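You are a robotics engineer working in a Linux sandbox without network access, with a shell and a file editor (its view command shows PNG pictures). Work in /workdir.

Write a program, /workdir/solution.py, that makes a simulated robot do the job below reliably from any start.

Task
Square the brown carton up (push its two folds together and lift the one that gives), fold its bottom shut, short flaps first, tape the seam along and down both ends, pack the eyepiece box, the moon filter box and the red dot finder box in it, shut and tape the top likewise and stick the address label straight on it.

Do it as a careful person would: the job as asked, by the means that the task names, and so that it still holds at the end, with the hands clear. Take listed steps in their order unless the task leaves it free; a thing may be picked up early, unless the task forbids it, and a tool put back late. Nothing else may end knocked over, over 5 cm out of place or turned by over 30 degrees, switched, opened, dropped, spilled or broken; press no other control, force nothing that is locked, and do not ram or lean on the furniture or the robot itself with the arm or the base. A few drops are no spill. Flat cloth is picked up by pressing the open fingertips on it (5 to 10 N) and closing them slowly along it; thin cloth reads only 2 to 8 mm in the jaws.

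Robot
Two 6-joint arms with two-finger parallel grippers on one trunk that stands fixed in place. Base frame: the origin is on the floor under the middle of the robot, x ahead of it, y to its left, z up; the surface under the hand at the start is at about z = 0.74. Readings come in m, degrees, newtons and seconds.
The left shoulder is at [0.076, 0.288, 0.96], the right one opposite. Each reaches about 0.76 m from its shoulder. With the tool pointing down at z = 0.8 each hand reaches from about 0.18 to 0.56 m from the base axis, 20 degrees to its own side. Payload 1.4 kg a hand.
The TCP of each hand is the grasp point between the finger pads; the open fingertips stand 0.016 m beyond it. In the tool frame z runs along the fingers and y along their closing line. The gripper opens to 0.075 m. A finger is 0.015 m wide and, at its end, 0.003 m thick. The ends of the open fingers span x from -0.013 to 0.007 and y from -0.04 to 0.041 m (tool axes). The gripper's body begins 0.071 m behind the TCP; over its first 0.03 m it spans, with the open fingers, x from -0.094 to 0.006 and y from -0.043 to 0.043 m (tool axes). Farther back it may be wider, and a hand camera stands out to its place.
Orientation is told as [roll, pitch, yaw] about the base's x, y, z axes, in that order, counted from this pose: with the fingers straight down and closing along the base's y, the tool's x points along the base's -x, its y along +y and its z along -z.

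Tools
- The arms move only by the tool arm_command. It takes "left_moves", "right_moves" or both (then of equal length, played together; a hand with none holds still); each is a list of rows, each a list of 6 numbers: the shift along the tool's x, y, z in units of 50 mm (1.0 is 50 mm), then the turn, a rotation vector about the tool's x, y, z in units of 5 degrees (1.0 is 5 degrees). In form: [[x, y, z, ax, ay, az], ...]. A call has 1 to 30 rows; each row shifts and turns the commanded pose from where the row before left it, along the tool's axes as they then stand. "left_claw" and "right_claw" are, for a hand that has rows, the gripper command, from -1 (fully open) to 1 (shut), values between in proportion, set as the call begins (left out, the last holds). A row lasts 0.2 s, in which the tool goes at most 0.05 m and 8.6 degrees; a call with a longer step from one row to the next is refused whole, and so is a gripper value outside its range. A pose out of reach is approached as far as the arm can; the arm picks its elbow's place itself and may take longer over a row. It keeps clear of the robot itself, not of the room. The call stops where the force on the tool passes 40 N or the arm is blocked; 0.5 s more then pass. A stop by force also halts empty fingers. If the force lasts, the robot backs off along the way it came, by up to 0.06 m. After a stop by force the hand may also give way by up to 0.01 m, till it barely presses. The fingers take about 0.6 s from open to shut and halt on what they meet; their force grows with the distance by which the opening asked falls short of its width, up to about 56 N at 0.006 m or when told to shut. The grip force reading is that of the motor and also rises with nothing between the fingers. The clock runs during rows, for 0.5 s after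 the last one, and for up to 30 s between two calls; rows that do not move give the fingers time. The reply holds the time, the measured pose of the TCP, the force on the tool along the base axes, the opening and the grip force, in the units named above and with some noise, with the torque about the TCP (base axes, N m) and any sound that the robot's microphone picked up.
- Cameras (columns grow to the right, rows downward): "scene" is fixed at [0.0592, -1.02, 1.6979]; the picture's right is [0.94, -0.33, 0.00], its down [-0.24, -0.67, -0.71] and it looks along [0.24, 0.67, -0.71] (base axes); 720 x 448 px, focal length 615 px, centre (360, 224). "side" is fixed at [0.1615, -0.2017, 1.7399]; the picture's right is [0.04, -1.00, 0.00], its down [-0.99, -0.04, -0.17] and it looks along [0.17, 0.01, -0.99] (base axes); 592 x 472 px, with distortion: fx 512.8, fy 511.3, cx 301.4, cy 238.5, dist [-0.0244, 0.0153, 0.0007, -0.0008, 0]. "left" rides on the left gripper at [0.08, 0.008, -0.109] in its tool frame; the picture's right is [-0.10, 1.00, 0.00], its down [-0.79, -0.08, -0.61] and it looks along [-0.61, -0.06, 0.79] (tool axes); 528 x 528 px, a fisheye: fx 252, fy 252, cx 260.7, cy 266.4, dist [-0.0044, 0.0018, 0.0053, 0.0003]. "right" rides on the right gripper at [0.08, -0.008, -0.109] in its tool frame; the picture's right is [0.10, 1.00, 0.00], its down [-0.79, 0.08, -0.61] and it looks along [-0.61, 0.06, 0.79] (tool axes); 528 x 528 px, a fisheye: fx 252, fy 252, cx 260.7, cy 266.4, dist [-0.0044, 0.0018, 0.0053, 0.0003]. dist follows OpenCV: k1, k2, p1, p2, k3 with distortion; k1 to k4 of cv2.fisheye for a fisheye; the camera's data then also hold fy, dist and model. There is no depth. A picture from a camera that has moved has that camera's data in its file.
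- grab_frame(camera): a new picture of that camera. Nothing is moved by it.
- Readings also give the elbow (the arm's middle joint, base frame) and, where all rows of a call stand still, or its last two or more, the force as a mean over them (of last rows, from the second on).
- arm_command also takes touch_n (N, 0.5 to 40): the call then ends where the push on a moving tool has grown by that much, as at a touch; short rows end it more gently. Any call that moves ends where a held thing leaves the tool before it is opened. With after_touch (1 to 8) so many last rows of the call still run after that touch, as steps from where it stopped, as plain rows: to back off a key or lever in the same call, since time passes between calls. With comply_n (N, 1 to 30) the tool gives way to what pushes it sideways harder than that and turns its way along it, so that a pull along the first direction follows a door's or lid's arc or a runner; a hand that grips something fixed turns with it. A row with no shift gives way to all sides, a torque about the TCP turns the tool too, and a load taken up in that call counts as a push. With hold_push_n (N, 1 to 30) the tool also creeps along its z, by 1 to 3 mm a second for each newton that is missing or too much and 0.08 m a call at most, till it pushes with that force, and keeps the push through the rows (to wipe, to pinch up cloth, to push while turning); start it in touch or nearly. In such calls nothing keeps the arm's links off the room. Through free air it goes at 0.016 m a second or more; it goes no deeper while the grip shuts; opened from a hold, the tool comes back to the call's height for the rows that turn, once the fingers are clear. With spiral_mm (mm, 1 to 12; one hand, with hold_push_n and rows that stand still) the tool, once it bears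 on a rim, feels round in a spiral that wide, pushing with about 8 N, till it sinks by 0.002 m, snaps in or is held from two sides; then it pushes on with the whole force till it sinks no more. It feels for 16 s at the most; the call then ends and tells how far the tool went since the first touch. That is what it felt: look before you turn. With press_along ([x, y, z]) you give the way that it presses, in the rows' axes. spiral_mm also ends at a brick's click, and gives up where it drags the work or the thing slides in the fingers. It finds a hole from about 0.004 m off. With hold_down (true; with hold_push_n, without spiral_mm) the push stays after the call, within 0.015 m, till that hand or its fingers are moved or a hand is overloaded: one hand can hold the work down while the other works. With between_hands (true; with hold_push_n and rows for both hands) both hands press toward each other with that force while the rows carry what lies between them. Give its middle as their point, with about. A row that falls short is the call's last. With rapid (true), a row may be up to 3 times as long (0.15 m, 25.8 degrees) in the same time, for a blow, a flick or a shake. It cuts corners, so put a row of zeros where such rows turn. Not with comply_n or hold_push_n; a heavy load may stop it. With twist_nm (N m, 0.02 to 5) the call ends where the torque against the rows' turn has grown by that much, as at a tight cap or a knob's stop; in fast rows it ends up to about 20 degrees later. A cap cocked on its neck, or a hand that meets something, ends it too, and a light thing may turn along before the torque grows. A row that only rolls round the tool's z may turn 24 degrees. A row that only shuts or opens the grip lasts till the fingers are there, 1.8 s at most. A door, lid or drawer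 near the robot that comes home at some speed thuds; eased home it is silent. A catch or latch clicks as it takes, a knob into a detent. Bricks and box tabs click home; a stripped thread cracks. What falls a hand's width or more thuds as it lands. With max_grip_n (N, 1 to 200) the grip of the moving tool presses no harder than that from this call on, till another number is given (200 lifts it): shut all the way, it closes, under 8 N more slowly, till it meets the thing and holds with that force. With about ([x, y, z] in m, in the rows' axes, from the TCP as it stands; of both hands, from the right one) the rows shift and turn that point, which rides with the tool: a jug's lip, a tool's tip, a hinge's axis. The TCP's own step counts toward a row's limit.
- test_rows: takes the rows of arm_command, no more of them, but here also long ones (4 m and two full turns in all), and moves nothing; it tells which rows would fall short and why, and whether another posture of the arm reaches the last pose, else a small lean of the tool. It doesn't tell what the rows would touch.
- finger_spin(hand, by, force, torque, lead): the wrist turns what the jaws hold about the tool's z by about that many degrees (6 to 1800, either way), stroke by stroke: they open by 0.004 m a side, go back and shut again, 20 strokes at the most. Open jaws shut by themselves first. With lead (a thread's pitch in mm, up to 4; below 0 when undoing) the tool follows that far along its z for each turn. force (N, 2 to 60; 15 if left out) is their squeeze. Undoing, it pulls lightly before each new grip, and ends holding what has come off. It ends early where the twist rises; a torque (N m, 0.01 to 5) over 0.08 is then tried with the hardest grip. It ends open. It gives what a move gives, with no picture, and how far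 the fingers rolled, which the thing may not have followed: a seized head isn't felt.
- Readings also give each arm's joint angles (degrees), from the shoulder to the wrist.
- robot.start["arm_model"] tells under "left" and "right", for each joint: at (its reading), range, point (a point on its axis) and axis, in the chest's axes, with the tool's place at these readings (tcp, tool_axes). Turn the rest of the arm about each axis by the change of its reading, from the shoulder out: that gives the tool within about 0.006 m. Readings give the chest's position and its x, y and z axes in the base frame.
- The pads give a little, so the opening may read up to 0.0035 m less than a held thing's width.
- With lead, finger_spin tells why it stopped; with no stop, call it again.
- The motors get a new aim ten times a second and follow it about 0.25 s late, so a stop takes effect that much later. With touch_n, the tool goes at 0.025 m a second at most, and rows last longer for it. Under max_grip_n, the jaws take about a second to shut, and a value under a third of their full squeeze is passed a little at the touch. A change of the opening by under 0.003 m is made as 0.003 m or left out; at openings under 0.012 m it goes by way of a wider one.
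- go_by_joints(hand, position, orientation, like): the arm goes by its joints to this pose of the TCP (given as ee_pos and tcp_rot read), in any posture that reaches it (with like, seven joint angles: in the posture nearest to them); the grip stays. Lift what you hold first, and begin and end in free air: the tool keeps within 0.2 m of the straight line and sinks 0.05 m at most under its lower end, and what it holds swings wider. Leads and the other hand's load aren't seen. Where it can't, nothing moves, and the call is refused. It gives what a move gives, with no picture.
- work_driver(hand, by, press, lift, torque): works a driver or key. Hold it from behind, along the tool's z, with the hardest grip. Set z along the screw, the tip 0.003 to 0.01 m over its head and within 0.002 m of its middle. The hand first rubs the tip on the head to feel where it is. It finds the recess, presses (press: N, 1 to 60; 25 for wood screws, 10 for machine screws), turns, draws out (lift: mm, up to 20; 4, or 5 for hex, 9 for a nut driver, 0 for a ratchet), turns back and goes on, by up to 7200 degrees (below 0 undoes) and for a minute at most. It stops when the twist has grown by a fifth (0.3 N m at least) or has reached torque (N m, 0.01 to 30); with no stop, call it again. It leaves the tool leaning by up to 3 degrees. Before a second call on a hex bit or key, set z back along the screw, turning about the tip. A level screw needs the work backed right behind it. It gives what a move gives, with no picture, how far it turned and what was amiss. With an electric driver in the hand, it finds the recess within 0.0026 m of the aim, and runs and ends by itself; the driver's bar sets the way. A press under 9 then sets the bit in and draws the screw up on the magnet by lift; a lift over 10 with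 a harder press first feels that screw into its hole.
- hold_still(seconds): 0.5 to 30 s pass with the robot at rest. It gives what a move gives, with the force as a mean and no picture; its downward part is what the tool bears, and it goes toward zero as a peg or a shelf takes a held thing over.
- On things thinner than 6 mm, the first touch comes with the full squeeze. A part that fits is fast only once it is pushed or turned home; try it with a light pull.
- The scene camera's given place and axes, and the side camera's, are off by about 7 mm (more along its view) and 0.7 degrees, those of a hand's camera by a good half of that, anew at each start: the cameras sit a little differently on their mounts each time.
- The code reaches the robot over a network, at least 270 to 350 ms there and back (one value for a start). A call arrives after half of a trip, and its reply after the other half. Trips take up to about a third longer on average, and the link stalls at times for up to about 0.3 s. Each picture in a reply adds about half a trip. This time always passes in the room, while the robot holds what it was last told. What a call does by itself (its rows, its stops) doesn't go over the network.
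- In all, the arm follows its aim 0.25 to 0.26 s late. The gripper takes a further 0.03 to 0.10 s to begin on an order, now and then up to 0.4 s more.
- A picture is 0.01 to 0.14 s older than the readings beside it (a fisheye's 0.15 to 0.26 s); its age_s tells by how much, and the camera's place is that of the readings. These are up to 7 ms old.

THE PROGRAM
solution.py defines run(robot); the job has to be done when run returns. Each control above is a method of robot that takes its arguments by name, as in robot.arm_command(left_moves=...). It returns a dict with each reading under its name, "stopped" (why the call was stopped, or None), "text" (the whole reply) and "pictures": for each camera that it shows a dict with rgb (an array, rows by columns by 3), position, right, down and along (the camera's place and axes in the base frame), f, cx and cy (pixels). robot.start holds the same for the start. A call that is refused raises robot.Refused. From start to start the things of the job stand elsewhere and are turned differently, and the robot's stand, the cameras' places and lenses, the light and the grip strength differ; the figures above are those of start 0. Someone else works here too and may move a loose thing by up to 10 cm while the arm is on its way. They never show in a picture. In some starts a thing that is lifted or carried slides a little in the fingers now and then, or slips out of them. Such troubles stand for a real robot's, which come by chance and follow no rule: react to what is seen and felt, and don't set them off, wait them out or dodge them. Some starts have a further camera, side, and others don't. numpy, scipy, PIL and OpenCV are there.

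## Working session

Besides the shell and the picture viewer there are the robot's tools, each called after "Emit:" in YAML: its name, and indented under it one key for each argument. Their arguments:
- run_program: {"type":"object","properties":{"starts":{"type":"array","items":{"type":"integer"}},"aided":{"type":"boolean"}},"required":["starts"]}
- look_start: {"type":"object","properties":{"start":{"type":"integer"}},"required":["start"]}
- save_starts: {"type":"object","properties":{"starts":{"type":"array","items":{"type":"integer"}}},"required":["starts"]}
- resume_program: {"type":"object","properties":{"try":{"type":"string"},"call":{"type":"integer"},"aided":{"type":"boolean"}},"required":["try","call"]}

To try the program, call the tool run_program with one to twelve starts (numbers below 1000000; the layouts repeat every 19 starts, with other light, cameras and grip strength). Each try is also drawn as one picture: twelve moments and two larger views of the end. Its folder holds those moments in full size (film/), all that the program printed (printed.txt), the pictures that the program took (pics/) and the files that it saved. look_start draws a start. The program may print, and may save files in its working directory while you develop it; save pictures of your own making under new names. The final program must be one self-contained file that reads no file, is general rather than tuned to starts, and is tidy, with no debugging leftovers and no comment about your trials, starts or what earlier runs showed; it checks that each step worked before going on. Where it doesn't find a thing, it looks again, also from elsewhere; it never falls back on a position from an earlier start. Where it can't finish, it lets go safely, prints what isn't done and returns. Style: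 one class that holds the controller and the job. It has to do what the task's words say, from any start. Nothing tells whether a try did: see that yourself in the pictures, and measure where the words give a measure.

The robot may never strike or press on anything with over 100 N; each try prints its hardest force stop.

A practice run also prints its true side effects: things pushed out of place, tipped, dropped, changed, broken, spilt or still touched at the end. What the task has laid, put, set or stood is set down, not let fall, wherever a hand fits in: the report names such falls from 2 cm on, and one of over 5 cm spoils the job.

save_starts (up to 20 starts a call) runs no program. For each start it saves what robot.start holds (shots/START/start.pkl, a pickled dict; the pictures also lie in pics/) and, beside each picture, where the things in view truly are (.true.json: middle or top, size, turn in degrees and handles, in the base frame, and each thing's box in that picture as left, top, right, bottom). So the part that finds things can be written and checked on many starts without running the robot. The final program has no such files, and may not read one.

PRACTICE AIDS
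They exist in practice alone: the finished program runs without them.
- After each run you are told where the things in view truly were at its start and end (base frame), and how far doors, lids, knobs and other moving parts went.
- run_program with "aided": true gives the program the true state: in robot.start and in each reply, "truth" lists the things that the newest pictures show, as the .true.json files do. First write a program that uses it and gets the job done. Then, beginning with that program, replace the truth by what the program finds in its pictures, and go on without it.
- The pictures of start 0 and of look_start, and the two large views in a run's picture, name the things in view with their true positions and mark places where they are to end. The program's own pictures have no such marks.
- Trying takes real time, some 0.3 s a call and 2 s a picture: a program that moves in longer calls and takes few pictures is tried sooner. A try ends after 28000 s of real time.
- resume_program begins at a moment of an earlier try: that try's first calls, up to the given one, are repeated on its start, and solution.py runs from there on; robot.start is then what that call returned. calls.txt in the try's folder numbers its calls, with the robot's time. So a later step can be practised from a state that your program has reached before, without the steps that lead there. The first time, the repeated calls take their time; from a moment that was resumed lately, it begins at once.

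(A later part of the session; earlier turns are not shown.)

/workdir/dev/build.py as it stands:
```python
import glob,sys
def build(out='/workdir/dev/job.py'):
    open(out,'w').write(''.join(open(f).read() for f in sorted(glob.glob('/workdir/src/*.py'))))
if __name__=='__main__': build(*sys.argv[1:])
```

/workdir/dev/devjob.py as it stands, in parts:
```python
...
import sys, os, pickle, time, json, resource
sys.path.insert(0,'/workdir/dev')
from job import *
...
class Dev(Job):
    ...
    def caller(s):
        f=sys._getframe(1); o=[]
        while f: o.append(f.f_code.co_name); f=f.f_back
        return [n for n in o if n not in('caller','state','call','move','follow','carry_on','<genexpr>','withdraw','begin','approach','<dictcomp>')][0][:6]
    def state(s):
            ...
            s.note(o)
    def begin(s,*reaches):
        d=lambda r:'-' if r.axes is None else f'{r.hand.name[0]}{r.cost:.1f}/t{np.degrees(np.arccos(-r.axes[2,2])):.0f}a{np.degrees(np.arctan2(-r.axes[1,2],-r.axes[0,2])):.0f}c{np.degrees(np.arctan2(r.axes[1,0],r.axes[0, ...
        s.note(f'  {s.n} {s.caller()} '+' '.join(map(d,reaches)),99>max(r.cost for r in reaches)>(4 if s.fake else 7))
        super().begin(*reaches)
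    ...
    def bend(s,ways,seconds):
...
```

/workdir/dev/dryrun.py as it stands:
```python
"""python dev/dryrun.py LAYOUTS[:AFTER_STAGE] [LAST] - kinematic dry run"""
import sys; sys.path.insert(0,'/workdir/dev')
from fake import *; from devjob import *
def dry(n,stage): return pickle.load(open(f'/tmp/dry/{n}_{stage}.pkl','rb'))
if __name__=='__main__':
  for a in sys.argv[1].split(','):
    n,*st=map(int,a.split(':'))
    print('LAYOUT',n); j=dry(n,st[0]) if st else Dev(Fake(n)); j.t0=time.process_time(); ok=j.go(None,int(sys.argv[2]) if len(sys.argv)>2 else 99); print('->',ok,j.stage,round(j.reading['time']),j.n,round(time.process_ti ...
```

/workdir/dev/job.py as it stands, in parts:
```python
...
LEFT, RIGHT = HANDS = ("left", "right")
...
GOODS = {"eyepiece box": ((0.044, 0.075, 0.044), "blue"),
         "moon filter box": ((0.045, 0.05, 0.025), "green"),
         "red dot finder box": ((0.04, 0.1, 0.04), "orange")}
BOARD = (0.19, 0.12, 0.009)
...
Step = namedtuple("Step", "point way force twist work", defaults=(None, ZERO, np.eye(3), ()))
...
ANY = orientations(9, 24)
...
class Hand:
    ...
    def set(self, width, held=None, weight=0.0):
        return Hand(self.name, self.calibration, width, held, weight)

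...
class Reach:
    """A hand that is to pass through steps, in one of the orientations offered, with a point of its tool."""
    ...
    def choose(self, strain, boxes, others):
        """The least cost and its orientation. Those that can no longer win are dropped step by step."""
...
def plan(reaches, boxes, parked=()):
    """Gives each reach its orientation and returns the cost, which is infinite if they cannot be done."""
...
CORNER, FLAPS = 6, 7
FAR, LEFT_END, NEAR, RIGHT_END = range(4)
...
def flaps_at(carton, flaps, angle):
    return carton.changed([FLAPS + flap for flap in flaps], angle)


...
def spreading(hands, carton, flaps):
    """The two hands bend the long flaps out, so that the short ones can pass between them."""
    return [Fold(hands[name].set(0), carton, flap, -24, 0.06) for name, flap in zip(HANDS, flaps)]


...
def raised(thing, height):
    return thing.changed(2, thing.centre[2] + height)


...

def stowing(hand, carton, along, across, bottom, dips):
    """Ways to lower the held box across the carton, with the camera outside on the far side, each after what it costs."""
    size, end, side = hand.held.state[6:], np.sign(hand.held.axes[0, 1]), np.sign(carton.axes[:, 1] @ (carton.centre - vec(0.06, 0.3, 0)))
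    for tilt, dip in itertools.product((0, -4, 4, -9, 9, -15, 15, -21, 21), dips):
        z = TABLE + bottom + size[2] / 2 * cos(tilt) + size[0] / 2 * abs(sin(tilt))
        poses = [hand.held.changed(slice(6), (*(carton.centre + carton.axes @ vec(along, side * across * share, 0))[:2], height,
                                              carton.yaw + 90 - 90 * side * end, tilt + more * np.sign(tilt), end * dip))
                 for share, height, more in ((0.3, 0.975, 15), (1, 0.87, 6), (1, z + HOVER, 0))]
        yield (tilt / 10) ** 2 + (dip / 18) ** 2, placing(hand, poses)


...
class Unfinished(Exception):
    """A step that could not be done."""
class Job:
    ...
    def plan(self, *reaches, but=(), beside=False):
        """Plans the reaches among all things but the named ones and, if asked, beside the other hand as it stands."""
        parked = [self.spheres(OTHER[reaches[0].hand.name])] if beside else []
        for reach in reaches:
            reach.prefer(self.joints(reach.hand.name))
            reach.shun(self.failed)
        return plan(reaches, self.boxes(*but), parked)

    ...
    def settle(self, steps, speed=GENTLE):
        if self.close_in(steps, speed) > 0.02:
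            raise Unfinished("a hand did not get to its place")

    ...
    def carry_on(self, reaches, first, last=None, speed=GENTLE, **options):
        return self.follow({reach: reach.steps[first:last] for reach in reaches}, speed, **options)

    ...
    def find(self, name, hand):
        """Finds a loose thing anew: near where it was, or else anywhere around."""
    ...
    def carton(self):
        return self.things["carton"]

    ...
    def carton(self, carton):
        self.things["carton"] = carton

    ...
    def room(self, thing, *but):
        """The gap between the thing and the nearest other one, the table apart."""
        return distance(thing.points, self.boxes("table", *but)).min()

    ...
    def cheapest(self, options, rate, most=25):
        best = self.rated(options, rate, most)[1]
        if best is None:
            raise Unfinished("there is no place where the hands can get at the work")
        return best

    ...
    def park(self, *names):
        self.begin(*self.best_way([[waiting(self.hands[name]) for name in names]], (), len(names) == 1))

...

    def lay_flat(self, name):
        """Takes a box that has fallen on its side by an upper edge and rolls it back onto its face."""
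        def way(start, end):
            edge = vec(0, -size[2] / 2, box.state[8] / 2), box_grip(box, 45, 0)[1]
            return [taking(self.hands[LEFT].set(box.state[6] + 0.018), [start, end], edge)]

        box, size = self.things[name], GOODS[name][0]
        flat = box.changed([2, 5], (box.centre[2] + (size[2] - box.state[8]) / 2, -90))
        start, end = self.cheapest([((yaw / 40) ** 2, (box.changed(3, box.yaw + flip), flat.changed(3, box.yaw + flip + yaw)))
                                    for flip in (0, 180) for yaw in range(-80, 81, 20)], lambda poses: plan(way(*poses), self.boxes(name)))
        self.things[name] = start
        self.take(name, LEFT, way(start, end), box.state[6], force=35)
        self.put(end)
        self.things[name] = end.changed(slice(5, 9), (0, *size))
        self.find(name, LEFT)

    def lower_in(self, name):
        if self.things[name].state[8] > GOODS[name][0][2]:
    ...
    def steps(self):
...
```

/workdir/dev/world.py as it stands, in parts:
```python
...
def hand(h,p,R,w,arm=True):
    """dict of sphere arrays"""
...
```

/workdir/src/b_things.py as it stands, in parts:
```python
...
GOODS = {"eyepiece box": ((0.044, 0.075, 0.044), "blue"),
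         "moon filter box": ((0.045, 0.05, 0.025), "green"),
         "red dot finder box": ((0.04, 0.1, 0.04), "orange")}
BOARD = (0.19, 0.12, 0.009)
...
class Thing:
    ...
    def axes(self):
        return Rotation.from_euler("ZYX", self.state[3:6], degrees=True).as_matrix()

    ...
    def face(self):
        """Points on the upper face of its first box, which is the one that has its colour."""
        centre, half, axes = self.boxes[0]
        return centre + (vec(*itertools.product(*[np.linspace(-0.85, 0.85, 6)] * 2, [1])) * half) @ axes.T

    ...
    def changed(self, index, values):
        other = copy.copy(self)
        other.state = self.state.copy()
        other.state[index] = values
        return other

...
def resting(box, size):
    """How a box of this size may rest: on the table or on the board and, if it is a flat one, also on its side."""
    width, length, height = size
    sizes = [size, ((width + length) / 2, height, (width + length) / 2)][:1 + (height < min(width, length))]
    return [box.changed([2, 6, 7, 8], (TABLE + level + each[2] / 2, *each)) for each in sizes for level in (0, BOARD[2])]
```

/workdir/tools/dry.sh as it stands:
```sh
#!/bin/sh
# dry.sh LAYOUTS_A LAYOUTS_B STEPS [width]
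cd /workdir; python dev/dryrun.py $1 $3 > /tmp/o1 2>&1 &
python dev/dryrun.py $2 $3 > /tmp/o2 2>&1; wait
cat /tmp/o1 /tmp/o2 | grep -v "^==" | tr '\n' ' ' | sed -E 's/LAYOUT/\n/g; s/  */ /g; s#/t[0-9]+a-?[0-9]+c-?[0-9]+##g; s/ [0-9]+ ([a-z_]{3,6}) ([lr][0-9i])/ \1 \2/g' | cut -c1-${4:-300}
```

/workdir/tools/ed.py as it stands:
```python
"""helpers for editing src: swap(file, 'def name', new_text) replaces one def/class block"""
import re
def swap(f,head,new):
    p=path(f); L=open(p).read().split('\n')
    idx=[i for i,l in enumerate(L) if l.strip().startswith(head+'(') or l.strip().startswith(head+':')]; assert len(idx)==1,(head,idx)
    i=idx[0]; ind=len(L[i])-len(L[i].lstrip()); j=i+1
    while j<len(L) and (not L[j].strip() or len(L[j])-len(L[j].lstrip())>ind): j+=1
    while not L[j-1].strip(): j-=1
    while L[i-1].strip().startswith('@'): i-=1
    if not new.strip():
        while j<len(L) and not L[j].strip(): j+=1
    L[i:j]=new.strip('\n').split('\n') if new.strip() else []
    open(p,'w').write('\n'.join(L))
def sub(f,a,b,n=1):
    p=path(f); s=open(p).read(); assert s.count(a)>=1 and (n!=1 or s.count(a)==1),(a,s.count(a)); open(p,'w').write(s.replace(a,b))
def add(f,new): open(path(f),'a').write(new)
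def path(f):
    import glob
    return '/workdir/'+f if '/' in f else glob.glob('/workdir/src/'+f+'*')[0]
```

```bash
cd /workdir; cat > /tmp/f2.py <<'E'
import sys; sys.path.insert(0,'/workdir/dev')
from fake import *; from devjob import *
from dryrun import dry
name='moon filter box'
for x,y,yaw in ((.43,.119,137),(.43,.119,90),(.43,.119,45),(.43,.119,0),(.35,.2,20),(.35,.2,110),(.5,.1,70),(.3,.1,160)):
    j=dry(2,8); j.things[name]=resting(j.things[name],GOODS[name][0])[2].changed([0,1,3],(x,y,yaw)); j.things.pop('red dot finder box'); j.things.pop('board'); j.note=lambda t,show=True: print('   ',t[:80]) if 'take' in t else None
    j.failed=(); j.begun=()
    o=j.begin
    def begin(*r): print('   ',j.caller(),[round(float(a.cost),1) for a in r],end=''); return Job.begin(j,*r)
    j.begin=begin
    try: j.lay_flat(name); print(x,y,yaw,'ok')
    except Unfinished as e: print(x,y,yaw,e)
j=dry(2,2); j.failed=(); 
for pair in itertools.permutations((FAR,NEAR)):
    w=spreading(j.hands,flaps_at(j.carton,[FAR],5),pair); print(pair,j.plan(*w,but=['carton']))
j.bend([spreading(j.hands,j.carton,pair) for pair in itertools.permutations((FAR,NEAR))],1); print(j.carton.state[FLAPS:])
E
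python /tmp/f2.py > /tmp/o3 2>&1; cat /tmp/o3 | cut -c1-200; sed -i 's/^    def begin(s,\*reaches):/    def shift(s,t):\n        s.note(f"  shift from {mm(s.carton.centre)} y{s.carton.yaw:.0f}"); super().shift(t)\n    def begin(s,*reaches):/' dev/devjob.py; tools/dry.sh 14,0,1,6,10 15,17,7,11,3 2 400
```

```text
0.43 0.119 137 there is no place where the hands can get at the work
0.43 0.119 90 there is no place where the hands can get at the work
0.43 0.119 45 there is no place where the hands can get at the work
    park [0.0]    take [5.2]    put [inf]0.43 0.119 0 ok
    park [0.0]    take [5.0]    put [inf]0.35 0.2 20 ok
0.35 0.2 110 there is no place where the hands can get at the work
0.5 0.1 70 there is no place where the hands can get at the work
0.3 0.1 160 there is no place where the hands can get at the work
(0, 2) 0.9242724356501021
(2, 0) 6.3778431583913155
[-13.066   0.    -13.066   0.      0.      0.      0.      0.   ]

 14 -> True 2 122 75 41 
 0 push_f l7.0 r4.0 -> True 2 121 74 37 
 1 push_f l9.7 r8.8 overbe l0.3 r5.0 stand_ l4.5 r0.1 -> True 2 125 76 66 
 6 push_f l5.8 r3.3 -> True 2 120 74 41 
 10 push_f l5.6 r3.0 -> True 2 83 44 23 
 15 push_f l6.5 r3.7 -> True 2 121 74 29 
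 17 push_f l5.8 r3.2 -> True 2 121 76 56 
 7 push_f l5.1 r6.4 stand_ l4.0 r0.2 -> True 2 85 47 60 
 11 push_f l4.6 r5.0 -> True 2 133 74 60 
 3 -> True 2 92 49 25 
```

```bash
cd /workdir; python - <<'E'
import sys; sys.path.insert(0,'tools')
from ed import *
swap('g','def lay_flat','''
    def lay_flat(self, name):
        """Tips a box that has fallen on its side back onto its face."""
        box, size, ways = self.things[name], GOODS[name][0], []
        for way in (box.axes[:, 1], -box.axes[:, 1]):
            flat = box.changed([0, 1, 2, 6, 7, 8], (*(box.centre + 0.036 * way + (size[2] - box.state[8]) / 2 * Z), *size))
            ways.append((max(0.01 - self.room(raised(flat, BOARD[2]), name), 0) / 0.002, (tipping(self.hands[LEFT], box, way), flat)))
        self.park(RIGHT)
        reach, flat = self.cheapest(ways, lambda way: self.plan(way[0], but=[name], beside=True))
        self.begin(reach)
        self.settle({reach: reach.steps[1]})
        self.carry_on([reach], 2)
        self.things[name] = flat
        self.find(name, LEFT)
        if self.things[name].state[8] > size[2]:
            raise Unfinished(f"the {name} stays on its side")
''')
sub('e','''def stowing(hand, carton''','''def tipping(hand, box, way):
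    """A fingertip that tips a box over this way."""
    top = box.centre + (box.state[8] / 2 - 0.009) * Z
    return Reach(hand.set(0), [Step(top + along * way + up * Z, way) for along, up in ((-0.03, 0.04), (-0.03, 0), (0.016, 0), (0.01, 0.04))], ANY)


def stowing(hand, carton''')
E
python dev/build.py; python /tmp/f2.py 2>&1 | cut -c1-200; python dev/dryrun.py 4 2>&1 | tail -3; cat solution.py
```

```text
    park [0.0]    lay_fl [0.7]0.43 0.119 137 ok
    park [0.0]    lay_fl [0.5]0.43 0.119 90 ok
    park [0.0]    lay_fl [0.5]0.43 0.119 45 ok
    park [0.0]    lay_fl [0.6]0.43 0.119 0 ok
    park [0.0]    lay_fl [0.3]0.35 0.2 20 ok
    park [0.0]    lay_fl [0.4]0.35 0.2 110 ok
    park [0.0]    lay_fl [0.5]0.5 0.1 70 ok
    park [0.0]    lay_fl [0.4]0.3 0.1 160 ok
(0, 2) 0.9242724356501021
(2, 0) 6.3778431583913155
[-13.066   0.    -13.066   0.      0.      0.      0.      0.   ]
== 531 16 t=841 cpu=75 wall=76 mem=582/563
== 532 17 t=844 cpu=76 wall=76 mem=582/575
-> True 17 844 532 76
import sys; sys.path.insert(0,'/workdir/dev')
from devjob import *
def run(robot):
    j=Dev(robot); j.go(); print('stage',j.stage,'calls',j.n,'cpu',round(time.process_time()-j.t0),'wall',round(time.time()-j.w0))
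```

Emit:
run_program:
  starts: [127,128,129,133,135,136,137,138,139,141,142,143]
  aided: true

```text
start 127: the program ran to its end; ended at 677 s after 343 calls; force stops 0; side effects: none; picture: runs/078_start127/film.png
truly, at the start (base frame, m): brown carton middle [0.44, -0.17, 0.742], turned -90.0 degrees; eyepiece box middle [0.452, 0.251, 0.771], turned -148.0 degrees; brown carton inside top [0.395, -0.17, 0.818], turned -90.0 degrees; moon filter box middle [0.393, 0.213, 0.761], turned -148.0 degrees; red dot finder box middle [0.334, 0.175, 0.769], turned -148.0 degrees; address label middle [0.564, 0.11, 0.815], turned -90.0 degrees; brown carton left bottom flap middle [0.355, -0.14, 0.748], turned to 0.0 degrees (shut 90.0, open 0.0); brown carton front bottom flap middle [0.351, -0.17, 0.742], turned to 0.0 degrees (shut 90.0, open 0.0); brown carton left wall middle [0.44, -0.14, 0.748], turned to 2.0 degrees (shut 90.0, open 0.0); brown carton back bottom flap middle [0.351, -0.32, 0.751], turned to 0.0 degrees (shut 90.0, open 0.0); brown carton back wall middle [0.44, -0.32, 0.751], turned to 178.0 degrees (shut 90.0, open 0.0); brown carton left top flap middle [0.525, -0.14, 0.748], turned to 0.0 degrees (shut 90.0, open 0.0); brown carton front top flap middle [0.529, -0.17, 0.742], turned to 0.0 degrees (shut 90.0, open 0.0); brown carton right bottom flap middle [0.355, -0.35, 0.744], turned to -0.0 degrees (shut 90.0, open 0.0); brown carton right wall middle [0.44, -0.35, 0.744], turned to 2.0 degrees (shut 90.0, open 0.0); goods board middle [0.393, 0.213, 0.744], turned -148.0 degrees
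truly, at the end (base frame, m): brown carton middle [0.443, -0.043, 0.792], turned -55.0 degrees; eyepiece box middle [0.397, -0.071, 0.766], turned 125.0 degrees; brown carton inside top [0.38, -0.087, 0.748], turned -55.0 degrees; moon filter box middle [0.444, -0.112, 0.76], turned 124.0 degrees; red dot finder box middle [0.328, 0.186, 0.769], turned -147.0 degrees; address label middle [0.564, 0.11, 0.815], turned -90.0 degrees; goods board middle [0.393, 0.213, 0.744], turned -148.0 degrees; brown carton left top flap middle [0.321, -0.002, 0.877], turned to 0.0 degrees (shut 90.0, open 0.0); brown carton left wall middle [0.321, -0.002, 0.792], turned to 87.4 degrees (shut 90.0, open 0.0); brown carton left bottom flap middle [0.344, -0.032, 0.746], turned to 89.9 degrees (shut 90.0, open 0.0); brown carton front top flap middle [0.442, -0.043, 0.881], turned to 1.5 degrees (shut 90.0, open 0.0); red tape gun middle [0.431, -0.459, 0.769], turned 75.0 degrees; label feeder middle [0.59, 0.11, 0.777], turned -90.0 degrees; brown carton right top flap middle [0.444, -0.177, 0.877], turned to -0.0 degrees (shut 90.0, open 0.0); brown carton front bottom flap middle [0.412, -0.065, 0.742], turned to 90.2 degrees (shut 90.0, open 0.0); brown carton back top flap middle [0.322, -0.136, 0.881], turned to 1.2 degrees (shut 90.0, open 0.0)
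truly, parts that move: brown carton left bottom flap turns from 90 (shut) to 0 (open) degrees: 0 at the start, 0 to 150.2 on the way, 89.9 at the end; brown carton front bottom flap turns from 90 (shut) to 0 (open) degrees: 0 at the start, -3.3 to 90.3 on the way, 90.2 at the end; brown carton left wall turns from 90 (shut) to 0 (open) degrees: 2 at the start, 2 to 135 on the way, 87.4 at the end; brown carton back bottom flap turns from 90 (shut) to 0 (open) degrees: 0 at the start, -10.2 to 90.3 on the way, 90.1 at the end; brown carton back wall turns from 90 (shut) to 0 (open) degrees: 178 at the start, 45 to 178 on the way, 92.6 at the end; brown carton left top flap turns from 90 (shut) to 0 (open) degrees: 0 at the start, 0 to 0 on the way, 0 at the end; brown carton front top flap turns from 90 (shut) to 0 (open) degrees: 0 at the start, -3 to 3.6 on the way, 1.5 at the end; brown carton right bottom flap turns from 90 (shut) to 0 (open) degrees: -0 at the start, -0 to 146.4 on the way, 89.9 at the end
CRASH 10: AttributeError("'Dev' object has no attribute 'located'") at stow:121 < do:2403 < go:192
stage 9 calls 343 cpu 125 wall 992

start 128: the program ran to its end; ended at 640 s after 293 calls; force stops 1, the hardest at 47 N; side effects: parcel eyepiece is still touched; parcel label is still touched; parcel filter is still touched; picture: runs/078_start128/film.png
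truly, at the start (base frame, m): brown carton middle [0.34, -0.12, 0.742], turned -90.0 degrees; eyepiece box middle [0.376, 0.163, 0.771], turned 178.0 degrees; brown carton inside top [0.295, -0.12, 0.818], turned -90.0 degrees; moon filter box middle [0.306, 0.165, 0.761], turned 178.0 degrees; red dot finder box middle [0.236, 0.167, 0.769], turned 178.0 degrees; address label middle [0.464, 0.16, 0.815], turned -90.0 degrees; brown carton left wall middle [0.34, -0.09, 0.748], turned to 2.0 degrees (shut 90.0, open 0.0); goods board middle [0.306, 0.165, 0.744], turned 178.0 degrees; brown carton left bottom flap middle [0.255, -0.09, 0.748], turned to 0.0 degrees (shut 90.0, open 0.0); brown carton front bottom flap middle [0.251, -0.12, 0.742], turned to 0.0 degrees (shut 90.0, open 0.0); brown carton left top flap middle [0.425, -0.09, 0.748], turned to 0.0 degrees (shut 90.0, open 0.0); brown carton front top flap middle [0.429, -0.12, 0.742], turned to 0.0 degrees (shut 90.0, open 0.0); brown carton back wall middle [0.34, -0.27, 0.751], turned to 178.0 degrees (shut 90.0, open 0.0); brown carton back bottom flap middle [0.251, -0.27, 0.751], turned to 0.0 degrees (shut 90.0, open 0.0); label feeder middle [0.49, 0.16, 0.777], turned -90.0 degrees; brown carton right wall middle [0.34, -0.3, 0.744], turned to 2.0 degrees (shut 90.0, open 0.0)
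truly, at the end (base frame, m): brown carton middle [0.426, -0.054, 0.792], turned -65.0 degrees; eyepiece box middle [0.362, 0.161, 0.771], turned -176.0 degrees; moon filter box middle [0.301, 0.165, 0.761], turned -178.0 degrees; red dot finder box middle [0.236, 0.167, 0.769], turned 178.0 degrees; address label middle [0.464, 0.16, 0.817], turned -90.0 degrees; goods board middle [0.306, 0.165, 0.744], turned 178.0 degrees; label feeder middle [0.49, 0.16, 0.777], turned -90.0 degrees; brown carton left wall middle [0.312, 0.007, 0.792], turned to 88.2 degrees (shut 90.0, open 0.0); brown carton left top flap middle [0.312, 0.007, 0.877], turned to -0.0 degrees (shut 90.0, open 0.0); brown carton left bottom flap middle [0.33, -0.027, 0.746], turned to 89.9 degrees (shut 90.0, open 0.0); brown carton front bottom flap middle [0.392, -0.071, 0.742], turned to 90.2 degrees (shut 90.0, open 0.0); brown carton right top flap middle [0.404, -0.186, 0.877], turned to -0.0 degrees (shut 90.0, open 0.0); brown carton front top flap middle [0.426, -0.055, 0.881], turned to 1.4 degrees (shut 90.0, open 0.0); red tape gun middle [0.37, -0.531, 0.769], turned 15.0 degrees; brown carton back bottom flap middle [0.324, -0.108, 0.742], turned to 90.1 degrees (shut 90.0, open 0.0); brown carton back top flap middle [0.29, -0.124, 0.881], turned to 1.3 degrees (shut 90.0, open 0.0)
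truly, parts that move: brown carton left wall turns from 90 (shut) to 0 (open) degrees: 2 at the start, 2 to 135 on the way, 88.2 at the end; brown carton left bottom flap turns from 90 (shut) to 0 (open) degrees: 0 at the start, -0.2 to 150 on the way, 89.9 at the end; brown carton front bottom flap turns from 90 (shut) to 0 (open) degrees: 0 at the start, -2.7 to 90.3 on the way, 90.2 at the end; brown carton left top flap turns from 90 (shut) to 0 (open) degrees: 0 at the start, 0 to 0 on the way, -0 at the end; brown carton front top flap turns from 90 (shut) to 0 (open) degrees: 0 at the start, -2.8 to 3.8 on the way, 1.4 at the end; brown carton back wall turns from 90 (shut) to 0 (open) degrees: 178 at the start, 45 to 178 on the way, 91.8 at the end; brown carton back bottom flap turns from 90 (shut) to 0 (open) degrees: 0 at the start, -9 to 90.3 on the way, 90.1 at the end; brown carton right wall turns from 90 (shut) to 0 (open) degrees: 2 at the start, 2 to 135 on the way, 88.2 at the end
CRASH 8: AttributeError("'Dev' object has no attribute 'located'") at stow:121 < do:2403 < go:192
stage 7 calls 293 cpu 232 wall 1009

start 129: the program ran to its end; ended at 1351 s after 706 calls; force stops 0; side effects: none; picture: runs/078_start129/film.png
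truly, at the start (base frame, m): brown carton middle [0.296, -0.172, 0.742], turned -90.0 degrees; eyepiece box middle [0.279, -0.009, 0.771], turned 77.0 degrees; brown carton inside top [0.251, -0.171, 0.818], turned -90.0 degrees; moon filter box middle [0.295, 0.059, 0.761], turned 77.0 degrees; red dot finder box middle [0.31, 0.127, 0.769], turned 77.0 degrees; address label middle [0.464, 0.139, 0.815], turned -77.0 degrees; brown carton left top flap middle [0.381, -0.142, 0.748], turned to 0.0 degrees (shut 90.0, open 0.0); brown carton front top flap middle [0.385, -0.172, 0.742], turned to 0.0 degrees (shut 90.0, open 0.0); brown carton left wall middle [0.296, -0.141, 0.748], turned to 2.0 degrees (shut 90.0, open 0.0); brown carton back top flap middle [0.384, -0.322, 0.751], turned to 0.0 degrees (shut 90.0, open 0.0); brown carton back wall middle [0.295, -0.321, 0.751], turned to 178.0 degrees (shut 90.0, open 0.0); brown carton left bottom flap middle [0.211, -0.141, 0.748], turned to 0.0 degrees (shut 90.0, open 0.0); brown carton front bottom flap middle [0.207, -0.171, 0.742], turned to 0.0 degrees (shut 90.0, open 0.0); goods board middle [0.295, 0.059, 0.744], turned 77.0 degrees; brown carton right top flap middle [0.38, -0.352, 0.744], turned to -0.0 degrees (shut 90.0, open 0.0); brown carton right wall middle [0.295, -0.352, 0.744], turned to 2.0 degrees (shut 90.0, open 0.0)
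truly, at the end (base frame, m): brown carton middle [0.456, -0.101, 0.792], turned -49.0 degrees; eyepiece box middle [0.418, -0.131, 0.765], turned -49.0 degrees; brown carton inside top [0.398, -0.151, 0.748], turned -49.0 degrees; moon filter box middle [0.475, -0.169, 0.76], turned -50.0 degrees; red dot finder box middle [0.411, -0.142, 0.807], turned -48.0 degrees; address label middle [0.381, -0.163, 0.846], turned -139.0 degrees; red tape gun middle [0.366, -0.501, 0.769], turned 7.0 degrees; brown carton back top flap middle [0.373, -0.181, 0.843], turned to 90.2 degrees (shut 90.0, open 0.0); brown carton right top flap middle [0.443, -0.207, 0.839], turned to 89.9 degrees (shut 90.0, open 0.0); brown carton back wall middle [0.344, -0.206, 0.792], turned to 92.6 degrees (shut 90.0, open 0.0); label feeder middle [0.49, 0.144, 0.777], turned -77.0 degrees; brown carton right wall middle [0.469, -0.235, 0.792], turned to 87.4 degrees (shut 90.0, open 0.0); goods board middle [0.294, 0.064, 0.744], turned 78.0 degrees; brown carton front top flap middle [0.427, -0.126, 0.843], turned to 89.8 degrees (shut 90.0, open 0.0); brown carton left top flap middle [0.356, -0.1, 0.837], turned to 93.0 degrees (shut 90.0, open 0.0); brown carton back bottom flap middle [0.373, -0.181, 0.742], turned to 90.0 degrees (shut 90.0, open 0.0)
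truly, parts that move: brown carton left top flap turns from 90 (shut) to 0 (open) degrees: 0 at the start, -0.9 to 153.3 on the way, 93 at the end; brown carton front top flap turns from 90 (shut) to 0 (open) degrees: 0 at the start, -2.6 to 90.3 on the way, 89.8 at the end; brown carton left wall turns from 90 (shut) to 0 (open) degrees: 2 at the start, 2 to 135 on the way, 87.4 at the end; brown carton back top flap turns from 90 (shut) to 0 (open) degrees: 0 at the start, -0.2 to 90.4 on the way, 90.2 at the end; brown carton back wall turns from 90 (shut) to 0 (open) degrees: 178 at the start, 45 to 178 on the way, 92.6 at the end; brown carton left bottom flap turns from 90 (shut) to 0 (open) degrees: 0 at the start, 0 to 153.4 on the way, 89.7 at the end; brown carton front bottom flap turns from 90 (shut) to 0 (open) degrees: 0 at the start, -2.5 to 90.4 on the way, 90 at the end; brown carton right top flap turns from 90 (shut) to 0 (open) degrees: -0 at the start, -0 to 143.9 on the way, 89.9 at the end
Trying to put the tape gun back: the gun is not back in its place.
   at 640
  label sc0.78 skew 0.8 at 7,18,53 true skew 0.0 z845,846
stage 17 calls 706 cpu 162 wall 1742

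start 133: the program ran to its end; ended at 1186 s after 623 calls; force stops 0; side effects: none; picture: runs/078_start133/film.png
truly, at the start (base frame, m): brown carton middle [0.328, -0.199, 0.742], turned -67.0 degrees; eyepiece box middle [0.395, 0.116, 0.771], turned -128.0 degrees; brown carton inside top [0.287, -0.217, 0.818], turned -67.0 degrees; moon filter box middle [0.352, 0.061, 0.761], turned -128.0 degrees; red dot finder box middle [0.309, 0.006, 0.769], turned -128.0 degrees; address label middle [0.515, 0.108, 0.815], turned -92.0 degrees; goods board middle [0.352, 0.061, 0.744], turned -128.0 degrees; brown carton left wall middle [0.316, -0.172, 0.748], turned to 2.0 degrees (shut 90.0, open 0.0); brown carton left bottom flap middle [0.238, -0.206, 0.748], turned to 0.0 degrees (shut 90.0, open 0.0); brown carton front bottom flap middle [0.246, -0.235, 0.742], turned to 0.0 degrees (shut 90.0, open 0.0); brown carton left top flap middle [0.394, -0.138, 0.748], turned to 0.0 degrees (shut 90.0, open 0.0); brown carton front top flap middle [0.409, -0.164, 0.742], turned to 0.0 degrees (shut 90.0, open 0.0); brown carton back wall middle [0.388, -0.337, 0.751], turned to 178.0 degrees (shut 90.0, open 0.0); brown carton back bottom flap middle [0.306, -0.372, 0.751], turned to 0.0 degrees (shut 90.0, open 0.0); brown carton back top flap middle [0.469, -0.302, 0.751], turned to 0.0 degrees (shut 90.0, open 0.0); brown carton right bottom flap middle [0.322, -0.398, 0.744], turned to -0.0 degrees (shut 90.0, open 0.0)
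truly, at the end (base frame, m): brown carton middle [0.479, -0.135, 0.792], turned -55.0 degrees; eyepiece box middle [0.433, -0.161, 0.765], turned 125.0 degrees; brown carton inside top [0.416, -0.178, 0.748], turned -55.0 degrees; moon filter box middle [0.483, -0.202, 0.76], turned 123.0 degrees; red dot finder box middle [0.432, -0.167, 0.807], turned 126.0 degrees; address label middle [0.397, -0.193, 0.845], turned -146.0 degrees; brown carton back top flap middle [0.385, -0.202, 0.843], turned to 90.2 degrees (shut 90.0, open 0.0); brown carton right top flap middle [0.455, -0.236, 0.839], turned to 90.0 degrees (shut 90.0, open 0.0); brown carton back wall middle [0.354, -0.224, 0.792], turned to 91.0 degrees (shut 90.0, open 0.0); red tape gun middle [0.399, -0.506, 0.769], turned -4.0 degrees; brown carton right wall middle [0.477, -0.268, 0.792], turned to 89.0 degrees (shut 90.0, open 0.0); brown carton front top flap middle [0.447, -0.157, 0.843], turned to 90.3 degrees (shut 90.0, open 0.0); brown carton left top flap middle [0.378, -0.123, 0.839], turned to 90.2 degrees (shut 90.0, open 0.0); goods board middle [0.352, 0.061, 0.744], turned -128.0 degrees; brown carton back bottom flap middle [0.385, -0.202, 0.742], turned to 90.0 degrees (shut 90.0, open 0.0); label feeder middle [0.541, 0.107, 0.777], turned -92.0 degrees
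truly, parts that move: brown carton left wall turns from 90 (shut) to 0 (open) degrees: 2 at the start, 2 to 135 on the way, 89 at the end; brown carton left bottom flap turns from 90 (shut) to 0 (open) degrees: 0 at the start, 0 to 144.6 on the way, 89.7 at the end; brown carton front bottom flap turns from 90 (shut) to 0 (open) degrees: 0 at the start, -2.1 to 90.3 on the way, 90 at the end; brown carton left top flap turns from 90 (shut) to 0 (open) degrees: 0 at the start, 0 to 149.1 on the way, 90.2 at the end; brown carton front top flap turns from 90 (shut) to 0 (open) degrees: 0 at the start, -3.9 to 90.3 on the way, 90.3 at the end; brown carton back wall turns from 90 (shut) to 0 (open) degrees: 178 at the start, 45 to 178 on the way, 91 at the end; brown carton back bottom flap turns from 90 (shut) to 0 (open) degrees: 0 at the start, -6.5 to 90.3 on the way, 90 at the end; brown carton back top flap turns from 90 (shut) to 0 (open) degrees: 0 at the start, -1.2 to 90.3 on the way, 90.2 at the end
UNFIN no look 38 face
UNFIN no look 41 face
Trying to square the carton up: the gun was lost from sight.
   at 44
  label sc0.92 skew 0.5 at -2,24,53 true skew -1.0 z845,846
stage 17 calls 623 cpu 160 wall 1590

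start 135: the program ran to its end; ended at 431 s after 201 calls; force stops 0; side effects: none; picture: runs/078_start135/film.png
truly, at the start (base frame, m): brown carton middle [0.363, -0.044, 0.742], turned -88.0 degrees; eyepiece box middle [0.427, 0.162, 0.771], turned 168.0 degrees; brown carton inside top [0.318, -0.045, 0.818], turned -88.0 degrees; moon filter box middle [0.358, 0.176, 0.761], turned 168.0 degrees; red dot finder box middle [0.29, 0.19, 0.769], turned 168.0 degrees; address label middle [0.543, 0.246, 0.815], turned -101.0 degrees; brown carton left bottom flap middle [0.277, -0.016, 0.748], turned to 0.0 degrees (shut 90.0, open 0.0); brown carton front bottom flap middle [0.274, -0.047, 0.742], turned to 0.0 degrees (shut 90.0, open 0.0); brown carton back bottom flap middle [0.278, -0.196, 0.751], turned to 0.0 degrees (shut 90.0, open 0.0); brown carton left wall middle [0.362, -0.014, 0.748], turned to 2.0 degrees (shut 90.0, open 0.0); goods board middle [0.358, 0.176, 0.744], turned 168.0 degrees; brown carton back wall middle [0.367, -0.194, 0.751], turned to 178.0 degrees (shut 90.0, open 0.0); brown carton right bottom flap middle [0.283, -0.226, 0.744], turned to -0.0 degrees (shut 90.0, open 0.0); brown carton right wall middle [0.368, -0.224, 0.744], turned to 2.0 degrees (shut 90.0, open 0.0); brown carton left top flap middle [0.447, -0.011, 0.748], turned to 0.0 degrees (shut 90.0, open 0.0); brown carton front top flap middle [0.452, -0.041, 0.742], turned to 0.0 degrees (shut 90.0, open 0.0)
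truly, at the end (base frame, m): brown carton middle [0.387, -0.127, 0.866], turned -14.0 degrees; eyepiece box middle [0.427, 0.162, 0.771], turned 168.0 degrees; brown carton inside top [0.405, -0.053, 0.911], turned -14.0 degrees; moon filter box middle [0.358, 0.176, 0.761], turned 168.0 degrees; red dot finder box middle [0.29, 0.19, 0.769], turned 168.0 degrees; address label middle [0.543, 0.246, 0.815], turned -101.0 degrees; brown carton front bottom flap middle [0.381, -0.149, 0.948], turned to -35.5 degrees (shut 90.0, open 0.0); brown carton left bottom flap middle [0.351, -0.058, 0.942], turned to 40.1 degrees (shut 90.0, open 0.0); brown carton back bottom flap middle [0.485, -0.009, 0.955], turned to -1.4 degrees (shut 90.0, open 0.0); brown carton right bottom flap middle [0.538, -0.094, 0.951], turned to 1.5 degrees (shut 90.0, open 0.0); brown carton left wall middle [0.332, -0.042, 0.866], turned to 63.4 degrees (shut 90.0, open 0.0); brown carton back wall middle [0.485, -0.01, 0.866], turned to 116.6 degrees (shut 90.0, open 0.0); brown carton right wall middle [0.539, -0.095, 0.866], turned to 63.4 degrees (shut 90.0, open 0.0); brown carton front top flap middle [0.387, -0.127, 0.778], turned to 0.6 degrees (shut 90.0, open 0.0); brown carton left top flap middle [0.332, -0.042, 0.782], turned to -0.5 degrees (shut 90.0, open 0.0); brown carton back top flap middle [0.485, -0.01, 0.778], turned to 0.3 degrees (shut 90.0, open 0.0)
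truly, parts that move: brown carton left bottom flap turns from 90 (shut) to 0 (open) degrees: 0 at the start, 0 to 94.4 on the way, 40.1 at the end; brown carton front bottom flap turns from 90 (shut) to 0 (open) degrees: 0 at the start, -64.3 to 0.9 on the way, -35.5 at the end; brown carton back bottom flap turns from 90 (shut) to 0 (open) degrees: 0 at the start, -13.5 to 0 on the way, -1.4 at the end; brown carton left wall turns from 90 (shut) to 0 (open) degrees: 2 at the start, 2 to 135 on the way, 63.4 at the end; brown carton back wall turns from 90 (shut) to 0 (open) degrees: 178 at the start, 45 to 178 on the way, 116.6 at the end; brown carton right bottom flap turns from 90 (shut) to 0 (open) degrees: -0 at the start, -0 to 10.4 on the way, 1.5 at the end; brown carton right wall turns from 90 (shut) to 0 (open) degrees: 2 at the start, 2 to 135 on the way, 63.4 at the end; brown carton left top flap turns from 90 (shut) to 0 (open) degrees: 0 at the start, -0.6 to 0 on the way, -0.5 at the end
Trying to fold the short bottom flaps: a hand did not get to its place.
   at 93
Trying to fold the short bottom flaps: the carton was lost from sight.
   at 155
Trying to fold the short bottom flaps: the carton was lost from sight.
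   at 164
Trying to fold the short bottom flaps: the carton was lost from sight.
   at 173
Trying to fold the short bottom flaps: the carton was lost from sight.
   at 182
Trying to fold the short bottom flaps: the carton was lost from sight.
   at 191
Trying to fold the short bottom flaps: the carton was lost from sight.
   at 200
UNFINISHED 3 fold the short bottom flaps
stage 2 calls 201 cpu 154 wall 721

start 136: the program ran to its end; ended at 719 s after 373 calls; force stops 0; side effects: none; picture: runs/078_start136/film.png
truly, at the start (base frame, m): brown carton middle [0.39, -0.07, 0.742], turned -90.0 degrees; eyepiece box middle [0.329, 0.115, 0.771], turned 93.0 degrees; brown carton inside top [0.345, -0.07, 0.818], turned -90.0 degrees; moon filter box middle [0.325, 0.185, 0.761], turned 93.0 degrees; red dot finder box middle [0.321, 0.255, 0.769], turned 93.0 degrees; address label middle [0.514, 0.21, 0.815], turned -90.0 degrees; goods board middle [0.325, 0.185, 0.744], turned 93.0 degrees; brown carton front bottom flap middle [0.301, -0.07, 0.742], turned to 0.0 degrees (shut 90.0, open 0.0); brown carton left bottom flap middle [0.305, -0.04, 0.748], turned to 0.0 degrees (shut 90.0, open 0.0); brown carton back bottom flap middle [0.301, -0.22, 0.751], turned to 0.0 degrees (shut 90.0, open 0.0); brown carton left wall middle [0.39, -0.04, 0.748], turned to 2.0 degrees (shut 90.0, open 0.0); brown carton back wall middle [0.39, -0.22, 0.751], turned to 178.0 degrees (shut 90.0, open 0.0); brown carton right bottom flap middle [0.305, -0.25, 0.744], turned to -0.0 degrees (shut 90.0, open 0.0); brown carton right wall middle [0.39, -0.25, 0.744], turned to 2.0 degrees (shut 90.0, open 0.0); label feeder middle [0.54, 0.21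, 0.777], turned -90.0 degrees; brown carton left top flap middle [0.475, -0.04, 0.748], turned to 0.0 degrees (shut 90.0, open 0.0)
truly, at the end (base frame, m): brown carton middle [0.434, -0.085, 0.792], turned -64.0 degrees; eyepiece box middle [0.375, -0.105, 0.766], turned -64.0 degrees; brown carton inside top [0.365, -0.119, 0.748], turned -64.0 degrees; moon filter box middle [0.322, 0.186, 0.761], turned 93.0 degrees; red dot finder box middle [0.321, 0.255, 0.769], turned 93.0 degrees; address label middle [0.514, 0.21, 0.815], turned -90.0 degrees; goods board middle [0.325, 0.185, 0.744], turned 93.0 degrees; brown carton left top flap middle [0.318, -0.021, 0.877], turned to 0.1 degrees (shut 90.0, open 0.0); brown carton left wall middle [0.318, -0.021, 0.792], turned to 91.1 degrees (shut 90.0, open 0.0); label feeder middle [0.54, 0.21, 0.777], turned -90.0 degrees; brown carton right top flap middle [0.411, -0.214, 0.877], turned to 0.0 degrees (shut 90.0, open 0.0); brown carton left bottom flap middle [0.334, -0.056, 0.746], turned to 89.9 degrees (shut 90.0, open 0.0); red tape gun middle [0.398, -0.406, 0.769], turned 45.0 degrees; brown carton back top flap middle [0.295, -0.149, 0.881], turned to 0.4 degrees (shut 90.0, open 0.0); brown carton front top flap middle [0.433, -0.086, 0.881], turned to 1.5 degrees (shut 90.0, open 0.0); brown carton right wall middle [0.411, -0.214, 0.792], turned to 91.1 degrees (shut 90.0, open 0.0)
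truly, parts that move: brown carton front bottom flap turns from 90 (shut) to 0 (open) degrees: 0 at the start, -4 to 90.4 on the way, 90.2 at the end; brown carton left bottom flap turns from 90 (shut) to 0 (open) degrees: 0 at the start, 0 to 150 on the way, 89.9 at the end; brown carton back bottom flap turns from 90 (shut) to 0 (open) degrees: 0 at the start, -9.1 to 90.4 on the way, 90.1 at the end; brown carton left wall turns from 90 (shut) to 0 (open) degrees: 2 at the start, 2 to 135 on the way, 91.1 at the end; brown carton back wall turns from 90 (shut) to 0 (open) degrees: 178 at the start, 45 to 178 on the way, 88.9 at the end; brown carton right bottom flap turns from 90 (shut) to 0 (open) degrees: -0 at the start, -0 to 151.2 on the way, 89.9 at the end; brown carton right wall turns from 90 (shut) to 0 (open) degrees: 2 at the start, 2 to 135 on the way, 91.1 at the end; brown carton left top flap turns from 90 (shut) to 0 (open) degrees: 0 at the start, 0 to 0.2 on the way, 0.1 at the end
CRASH 9: AttributeError("'Dev' object has no attribute 'located'") at stow:121 < do:2403 < go:192
stage 8 calls 373 cpu 136 wall 1034

start 137: the program ran to its end; ended at 1135 s after 594 calls; force stops 0; side effects: none; picture: runs/078_start137/film.png
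truly, at the start (base frame, m): brown carton middle [0.44, -0.12, 0.742], turned -90.0 degrees; eyepiece box middle [0.439, 0.325, 0.771], turned -99.0 degrees; brown carton inside top [0.395, -0.12, 0.818], turned -90.0 degrees; moon filter box middle [0.428, 0.256, 0.761], turned -99.0 degrees; red dot finder box middle [0.417, 0.187, 0.769], turned -99.0 degrees; address label middle [0.564, 0.16, 0.815], turned -90.0 degrees; brown carton left bottom flap middle [0.355, -0.09, 0.748], turned to 0.0 degrees (shut 90.0, open 0.0); brown carton front bottom flap middle [0.351, -0.12, 0.742], turned to 0.0 degrees (shut 90.0, open 0.0); brown carton left wall middle [0.44, -0.09, 0.748], turned to 2.0 degrees (shut 90.0, open 0.0); brown carton back bottom flap middle [0.351, -0.27, 0.751], turned to 0.0 degrees (shut 90.0, open 0.0); goods board middle [0.428, 0.256, 0.744], turned -99.0 degrees; brown carton back wall middle [0.44, -0.27, 0.751], turned to 178.0 degrees (shut 90.0, open 0.0); brown carton right bottom flap middle [0.355, -0.3, 0.744], turned to -0.0 degrees (shut 90.0, open 0.0); brown carton left top flap middle [0.525, -0.09, 0.748], turned to 0.0 degrees (shut 90.0, open 0.0); brown carton front top flap middle [0.529, -0.12, 0.742], turned to 0.0 degrees (shut 90.0, open 0.0); brown carton right wall middle [0.44, -0.3, 0.744], turned to 2.0 degrees (shut 90.0, open 0.0)
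truly, at the end (base frame, m): brown carton middle [0.403, 0.006, 0.792], turned -50.0 degrees; eyepiece box middle [0.354, -0.023, 0.765], turned 130.0 degrees; brown carton inside top [0.344, -0.043, 0.748], turned -50.0 degrees; moon filter box middle [0.406, -0.056, 0.76], turned 130.0 degrees; red dot finder box middle [0.348, -0.035, 0.807], turned 129.0 degrees; address label middle [0.32, -0.053, 0.845], turned -141.0 degrees; goods board middle [0.428, 0.256, 0.744], turned -99.0 degrees; red tape gun middle [0.462, -0.439, 0.769], turned 0.0 degrees; brown carton left top flap middle [0.298, 0.01, 0.839], turned to 90.0 degrees (shut 90.0, open 0.0); brown carton left wall middle [0.274, 0.04, 0.792], turned to 91.4 degrees (shut 90.0, open 0.0); brown carton front top flap middle [0.373, -0.019, 0.843], turned to 90.3 degrees (shut 90.0, open 0.0); brown carton right top flap middle [0.387, -0.094, 0.839], turned to 90.8 degrees (shut 90.0, open 0.0); brown carton right wall middle [0.41, -0.124, 0.792], turned to 91.4 degrees (shut 90.0, open 0.0); brown carton back top flap middle [0.311, -0.065, 0.843], turned to 90.3 degrees (shut 90.0, open 0.0); label feeder middle [0.59, 0.16, 0.777], turned -90.0 degrees; brown carton left bottom flap middle [0.298, 0.01, 0.745], turned to 89.7 degrees (shut 90.0, open 0.0)
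truly, parts that move: brown carton left bottom flap turns from 90 (shut) to 0 (open) degrees: 0 at the start, 0 to 151.8 on the way, 89.7 at the end; brown carton front bottom flap turns from 90 (shut) to 0 (open) degrees: 0 at the start, -3.2 to 90.4 on the way, 90 at the end; brown carton left wall turns from 90 (shut) to 0 (open) degrees: 2 at the start, 2 to 135 on the way, 91.4 at the end; brown carton back bottom flap turns from 90 (shut) to 0 (open) degrees: 0 at the start, -6 to 90.4 on the way, 90 at the end; brown carton back wall turns from 90 (shut) to 0 (open) degrees: 178 at the start, 45 to 178 on the way, 88.6 at the end; brown carton right bottom flap turns from 90 (shut) to 0 (open) degrees: -0 at the start, -0 to 147.2 on the way, 89.7 at the end; brown carton left top flap turns from 90 (shut) to 0 (open) degrees: 0 at the start, 0 to 144 on the way, 90 at the end; brown carton front top flap turns from 90 (shut) to 0 (open) degrees: 0 at the start, -2.5 to 90.3 on the way, 90.3 at the end
  label sc0.92 skew -0.4 at 4,26,53 true skew -1.0 z844,845
stage 17 calls 594 cpu 138 wall 1428

start 138: the program ran to its end; ended at 1080 s after 595 calls; force stops 0; side effects: none; picture: runs/078_start138/film.png
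truly, at the start (base frame, m): brown carton middle [0.406, -0.152, 0.742], turned -72.0 degrees; eyepiece box middle [0.453, 0.121, 0.771], turned 122.0 degrees; brown carton inside top [0.363, -0.166, 0.819], turned -72.0 degrees; moon filter box middle [0.416, 0.18, 0.761], turned 122.0 degrees; red dot finder box middle [0.379, 0.239, 0.769], turned 122.0 degrees; address label middle [0.59, 0.117, 0.815], turned -75.0 degrees; brown carton left bottom flap middle [0.316, -0.15, 0.748], turned to 0.0 degrees (shut 90.0, open 0.0); brown carton front bottom flap middle [0.321, -0.179, 0.742], turned to -0.0 degrees (shut 90.0, open 0.0); brown carton left wall middle [0.396, -0.123, 0.748], turned to 2.0 degrees (shut 90.0, open 0.0); goods board middle [0.416, 0.18, 0.744], turned 122.0 degrees; brown carton back bottom flap middle [0.368, -0.322, 0.751], turned to 0.0 degrees (shut 90.0, open 0.0); brown carton left top flap middle [0.477, -0.097, 0.748], turned to 0.0 degrees (shut 90.0, open 0.0); brown carton back wall middle [0.452, -0.295, 0.751], turned to 178.0 degrees (shut 90.0, open 0.0); brown carton front top flap middle [0.49, -0.125, 0.742], turned to -0.0 degrees (shut 90.0, open 0.0); brown carton right wall middle [0.461, -0.323, 0.744], turned to 2.0 degrees (shut 90.0, open 0.0); brown carton back top flap middle [0.537, -0.267, 0.751], turned to 0.0 degrees (shut 90.0, open 0.0)
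truly, at the end (base frame, m): brown carton middle [0.463, -0.023, 0.792], turned -40.0 degrees; eyepiece box middle [0.399, -0.092, 0.765], turned 137.0 degrees; brown carton inside top [0.413, -0.081, 0.748], turned -40.0 degrees; moon filter box middle [0.429, -0.148, 0.76], turned 140.0 degrees; red dot finder box middle [0.407, -0.091, 0.807], turned 139.0 degrees; address label middle [0.423, -0.063, 0.845], turned -131.0 degrees; goods board middle [0.416, 0.18, 0.744], turned 122.0 degrees; red tape gun middle [0.454, -0.508, 0.769], turned 8.0 degrees; brown carton left top flap middle [0.361, -0.037, 0.839], turned to 90.0 degrees (shut 90.0, open 0.0); brown carton back top flap middle [0.388, -0.111, 0.843], turned to 90.1 degrees (shut 90.0, open 0.0); brown carton back wall middle [0.364, -0.14, 0.792], turned to 90.2 degrees (shut 90.0, open 0.0); brown carton left wall middle [0.332, -0.012, 0.792], turned to 89.8 degrees (shut 90.0, open 0.0); brown carton right top flap middle [0.465, -0.126, 0.839], turned to 90.0 degrees (shut 90.0, open 0.0); brown carton front top flap middle [0.438, -0.052, 0.843], turned to 90.3 degrees (shut 90.0, open 0.0); brown carton right wall middle [0.494, -0.151, 0.792], turned to 89.8 degrees (shut 90.0, open 0.0); label feeder middle [0.616, 0.123, 0.777], turned -75.0 degrees
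truly, parts that move: brown carton left bottom flap turns from 90 (shut) to 0 (open) degrees: 0 at the start, 0 to 146.4 on the way, 89.7 at the end; brown carton front bottom flap turns from 90 (shut) to 0 (open) degrees: -0 at the start, -5.3 to 90.3 on the way, 90 at the end; brown carton left wall turns from 90 (shut) to 0 (open) degrees: 2 at the start, 2 to 135 on the way, 89.8 at the end; brown carton back bottom flap turns from 90 (shut) to 0 (open) degrees: 0 at the start, -5.8 to 90.3 on the way, 90 at the end; brown carton left top flap turns from 90 (shut) to 0 (open) degrees: 0 at the start, 0 to 146.5 on the way, 90 at the end; brown carton back wall turns from 90 (shut) to 0 (open) degrees: 178 at the start, 45 to 178 on the way, 90.2 at the end; brown carton front top flap turns from 90 (shut) to 0 (open) degrees: -0 at the start, -3 to 90.3 on the way, 90.3 at the end; brown carton right wall turns from 90 (shut) to 0 (open) degrees: 2 at the start, 2 to 135 on the way, 89.8 at the end
Trying to pack the moon filter box: the moon filter box does not show in the carton.
   at 320
  label sc0.93 skew 0.3 at 3,-18,53 true skew -1.0 z845,846
stage 17 calls 595 cpu 148 wall 1359

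start 139: the program ran to its end; ended at 1299 s after 689 calls; force stops 0; side effects: none; picture: runs/078_start139/film.png
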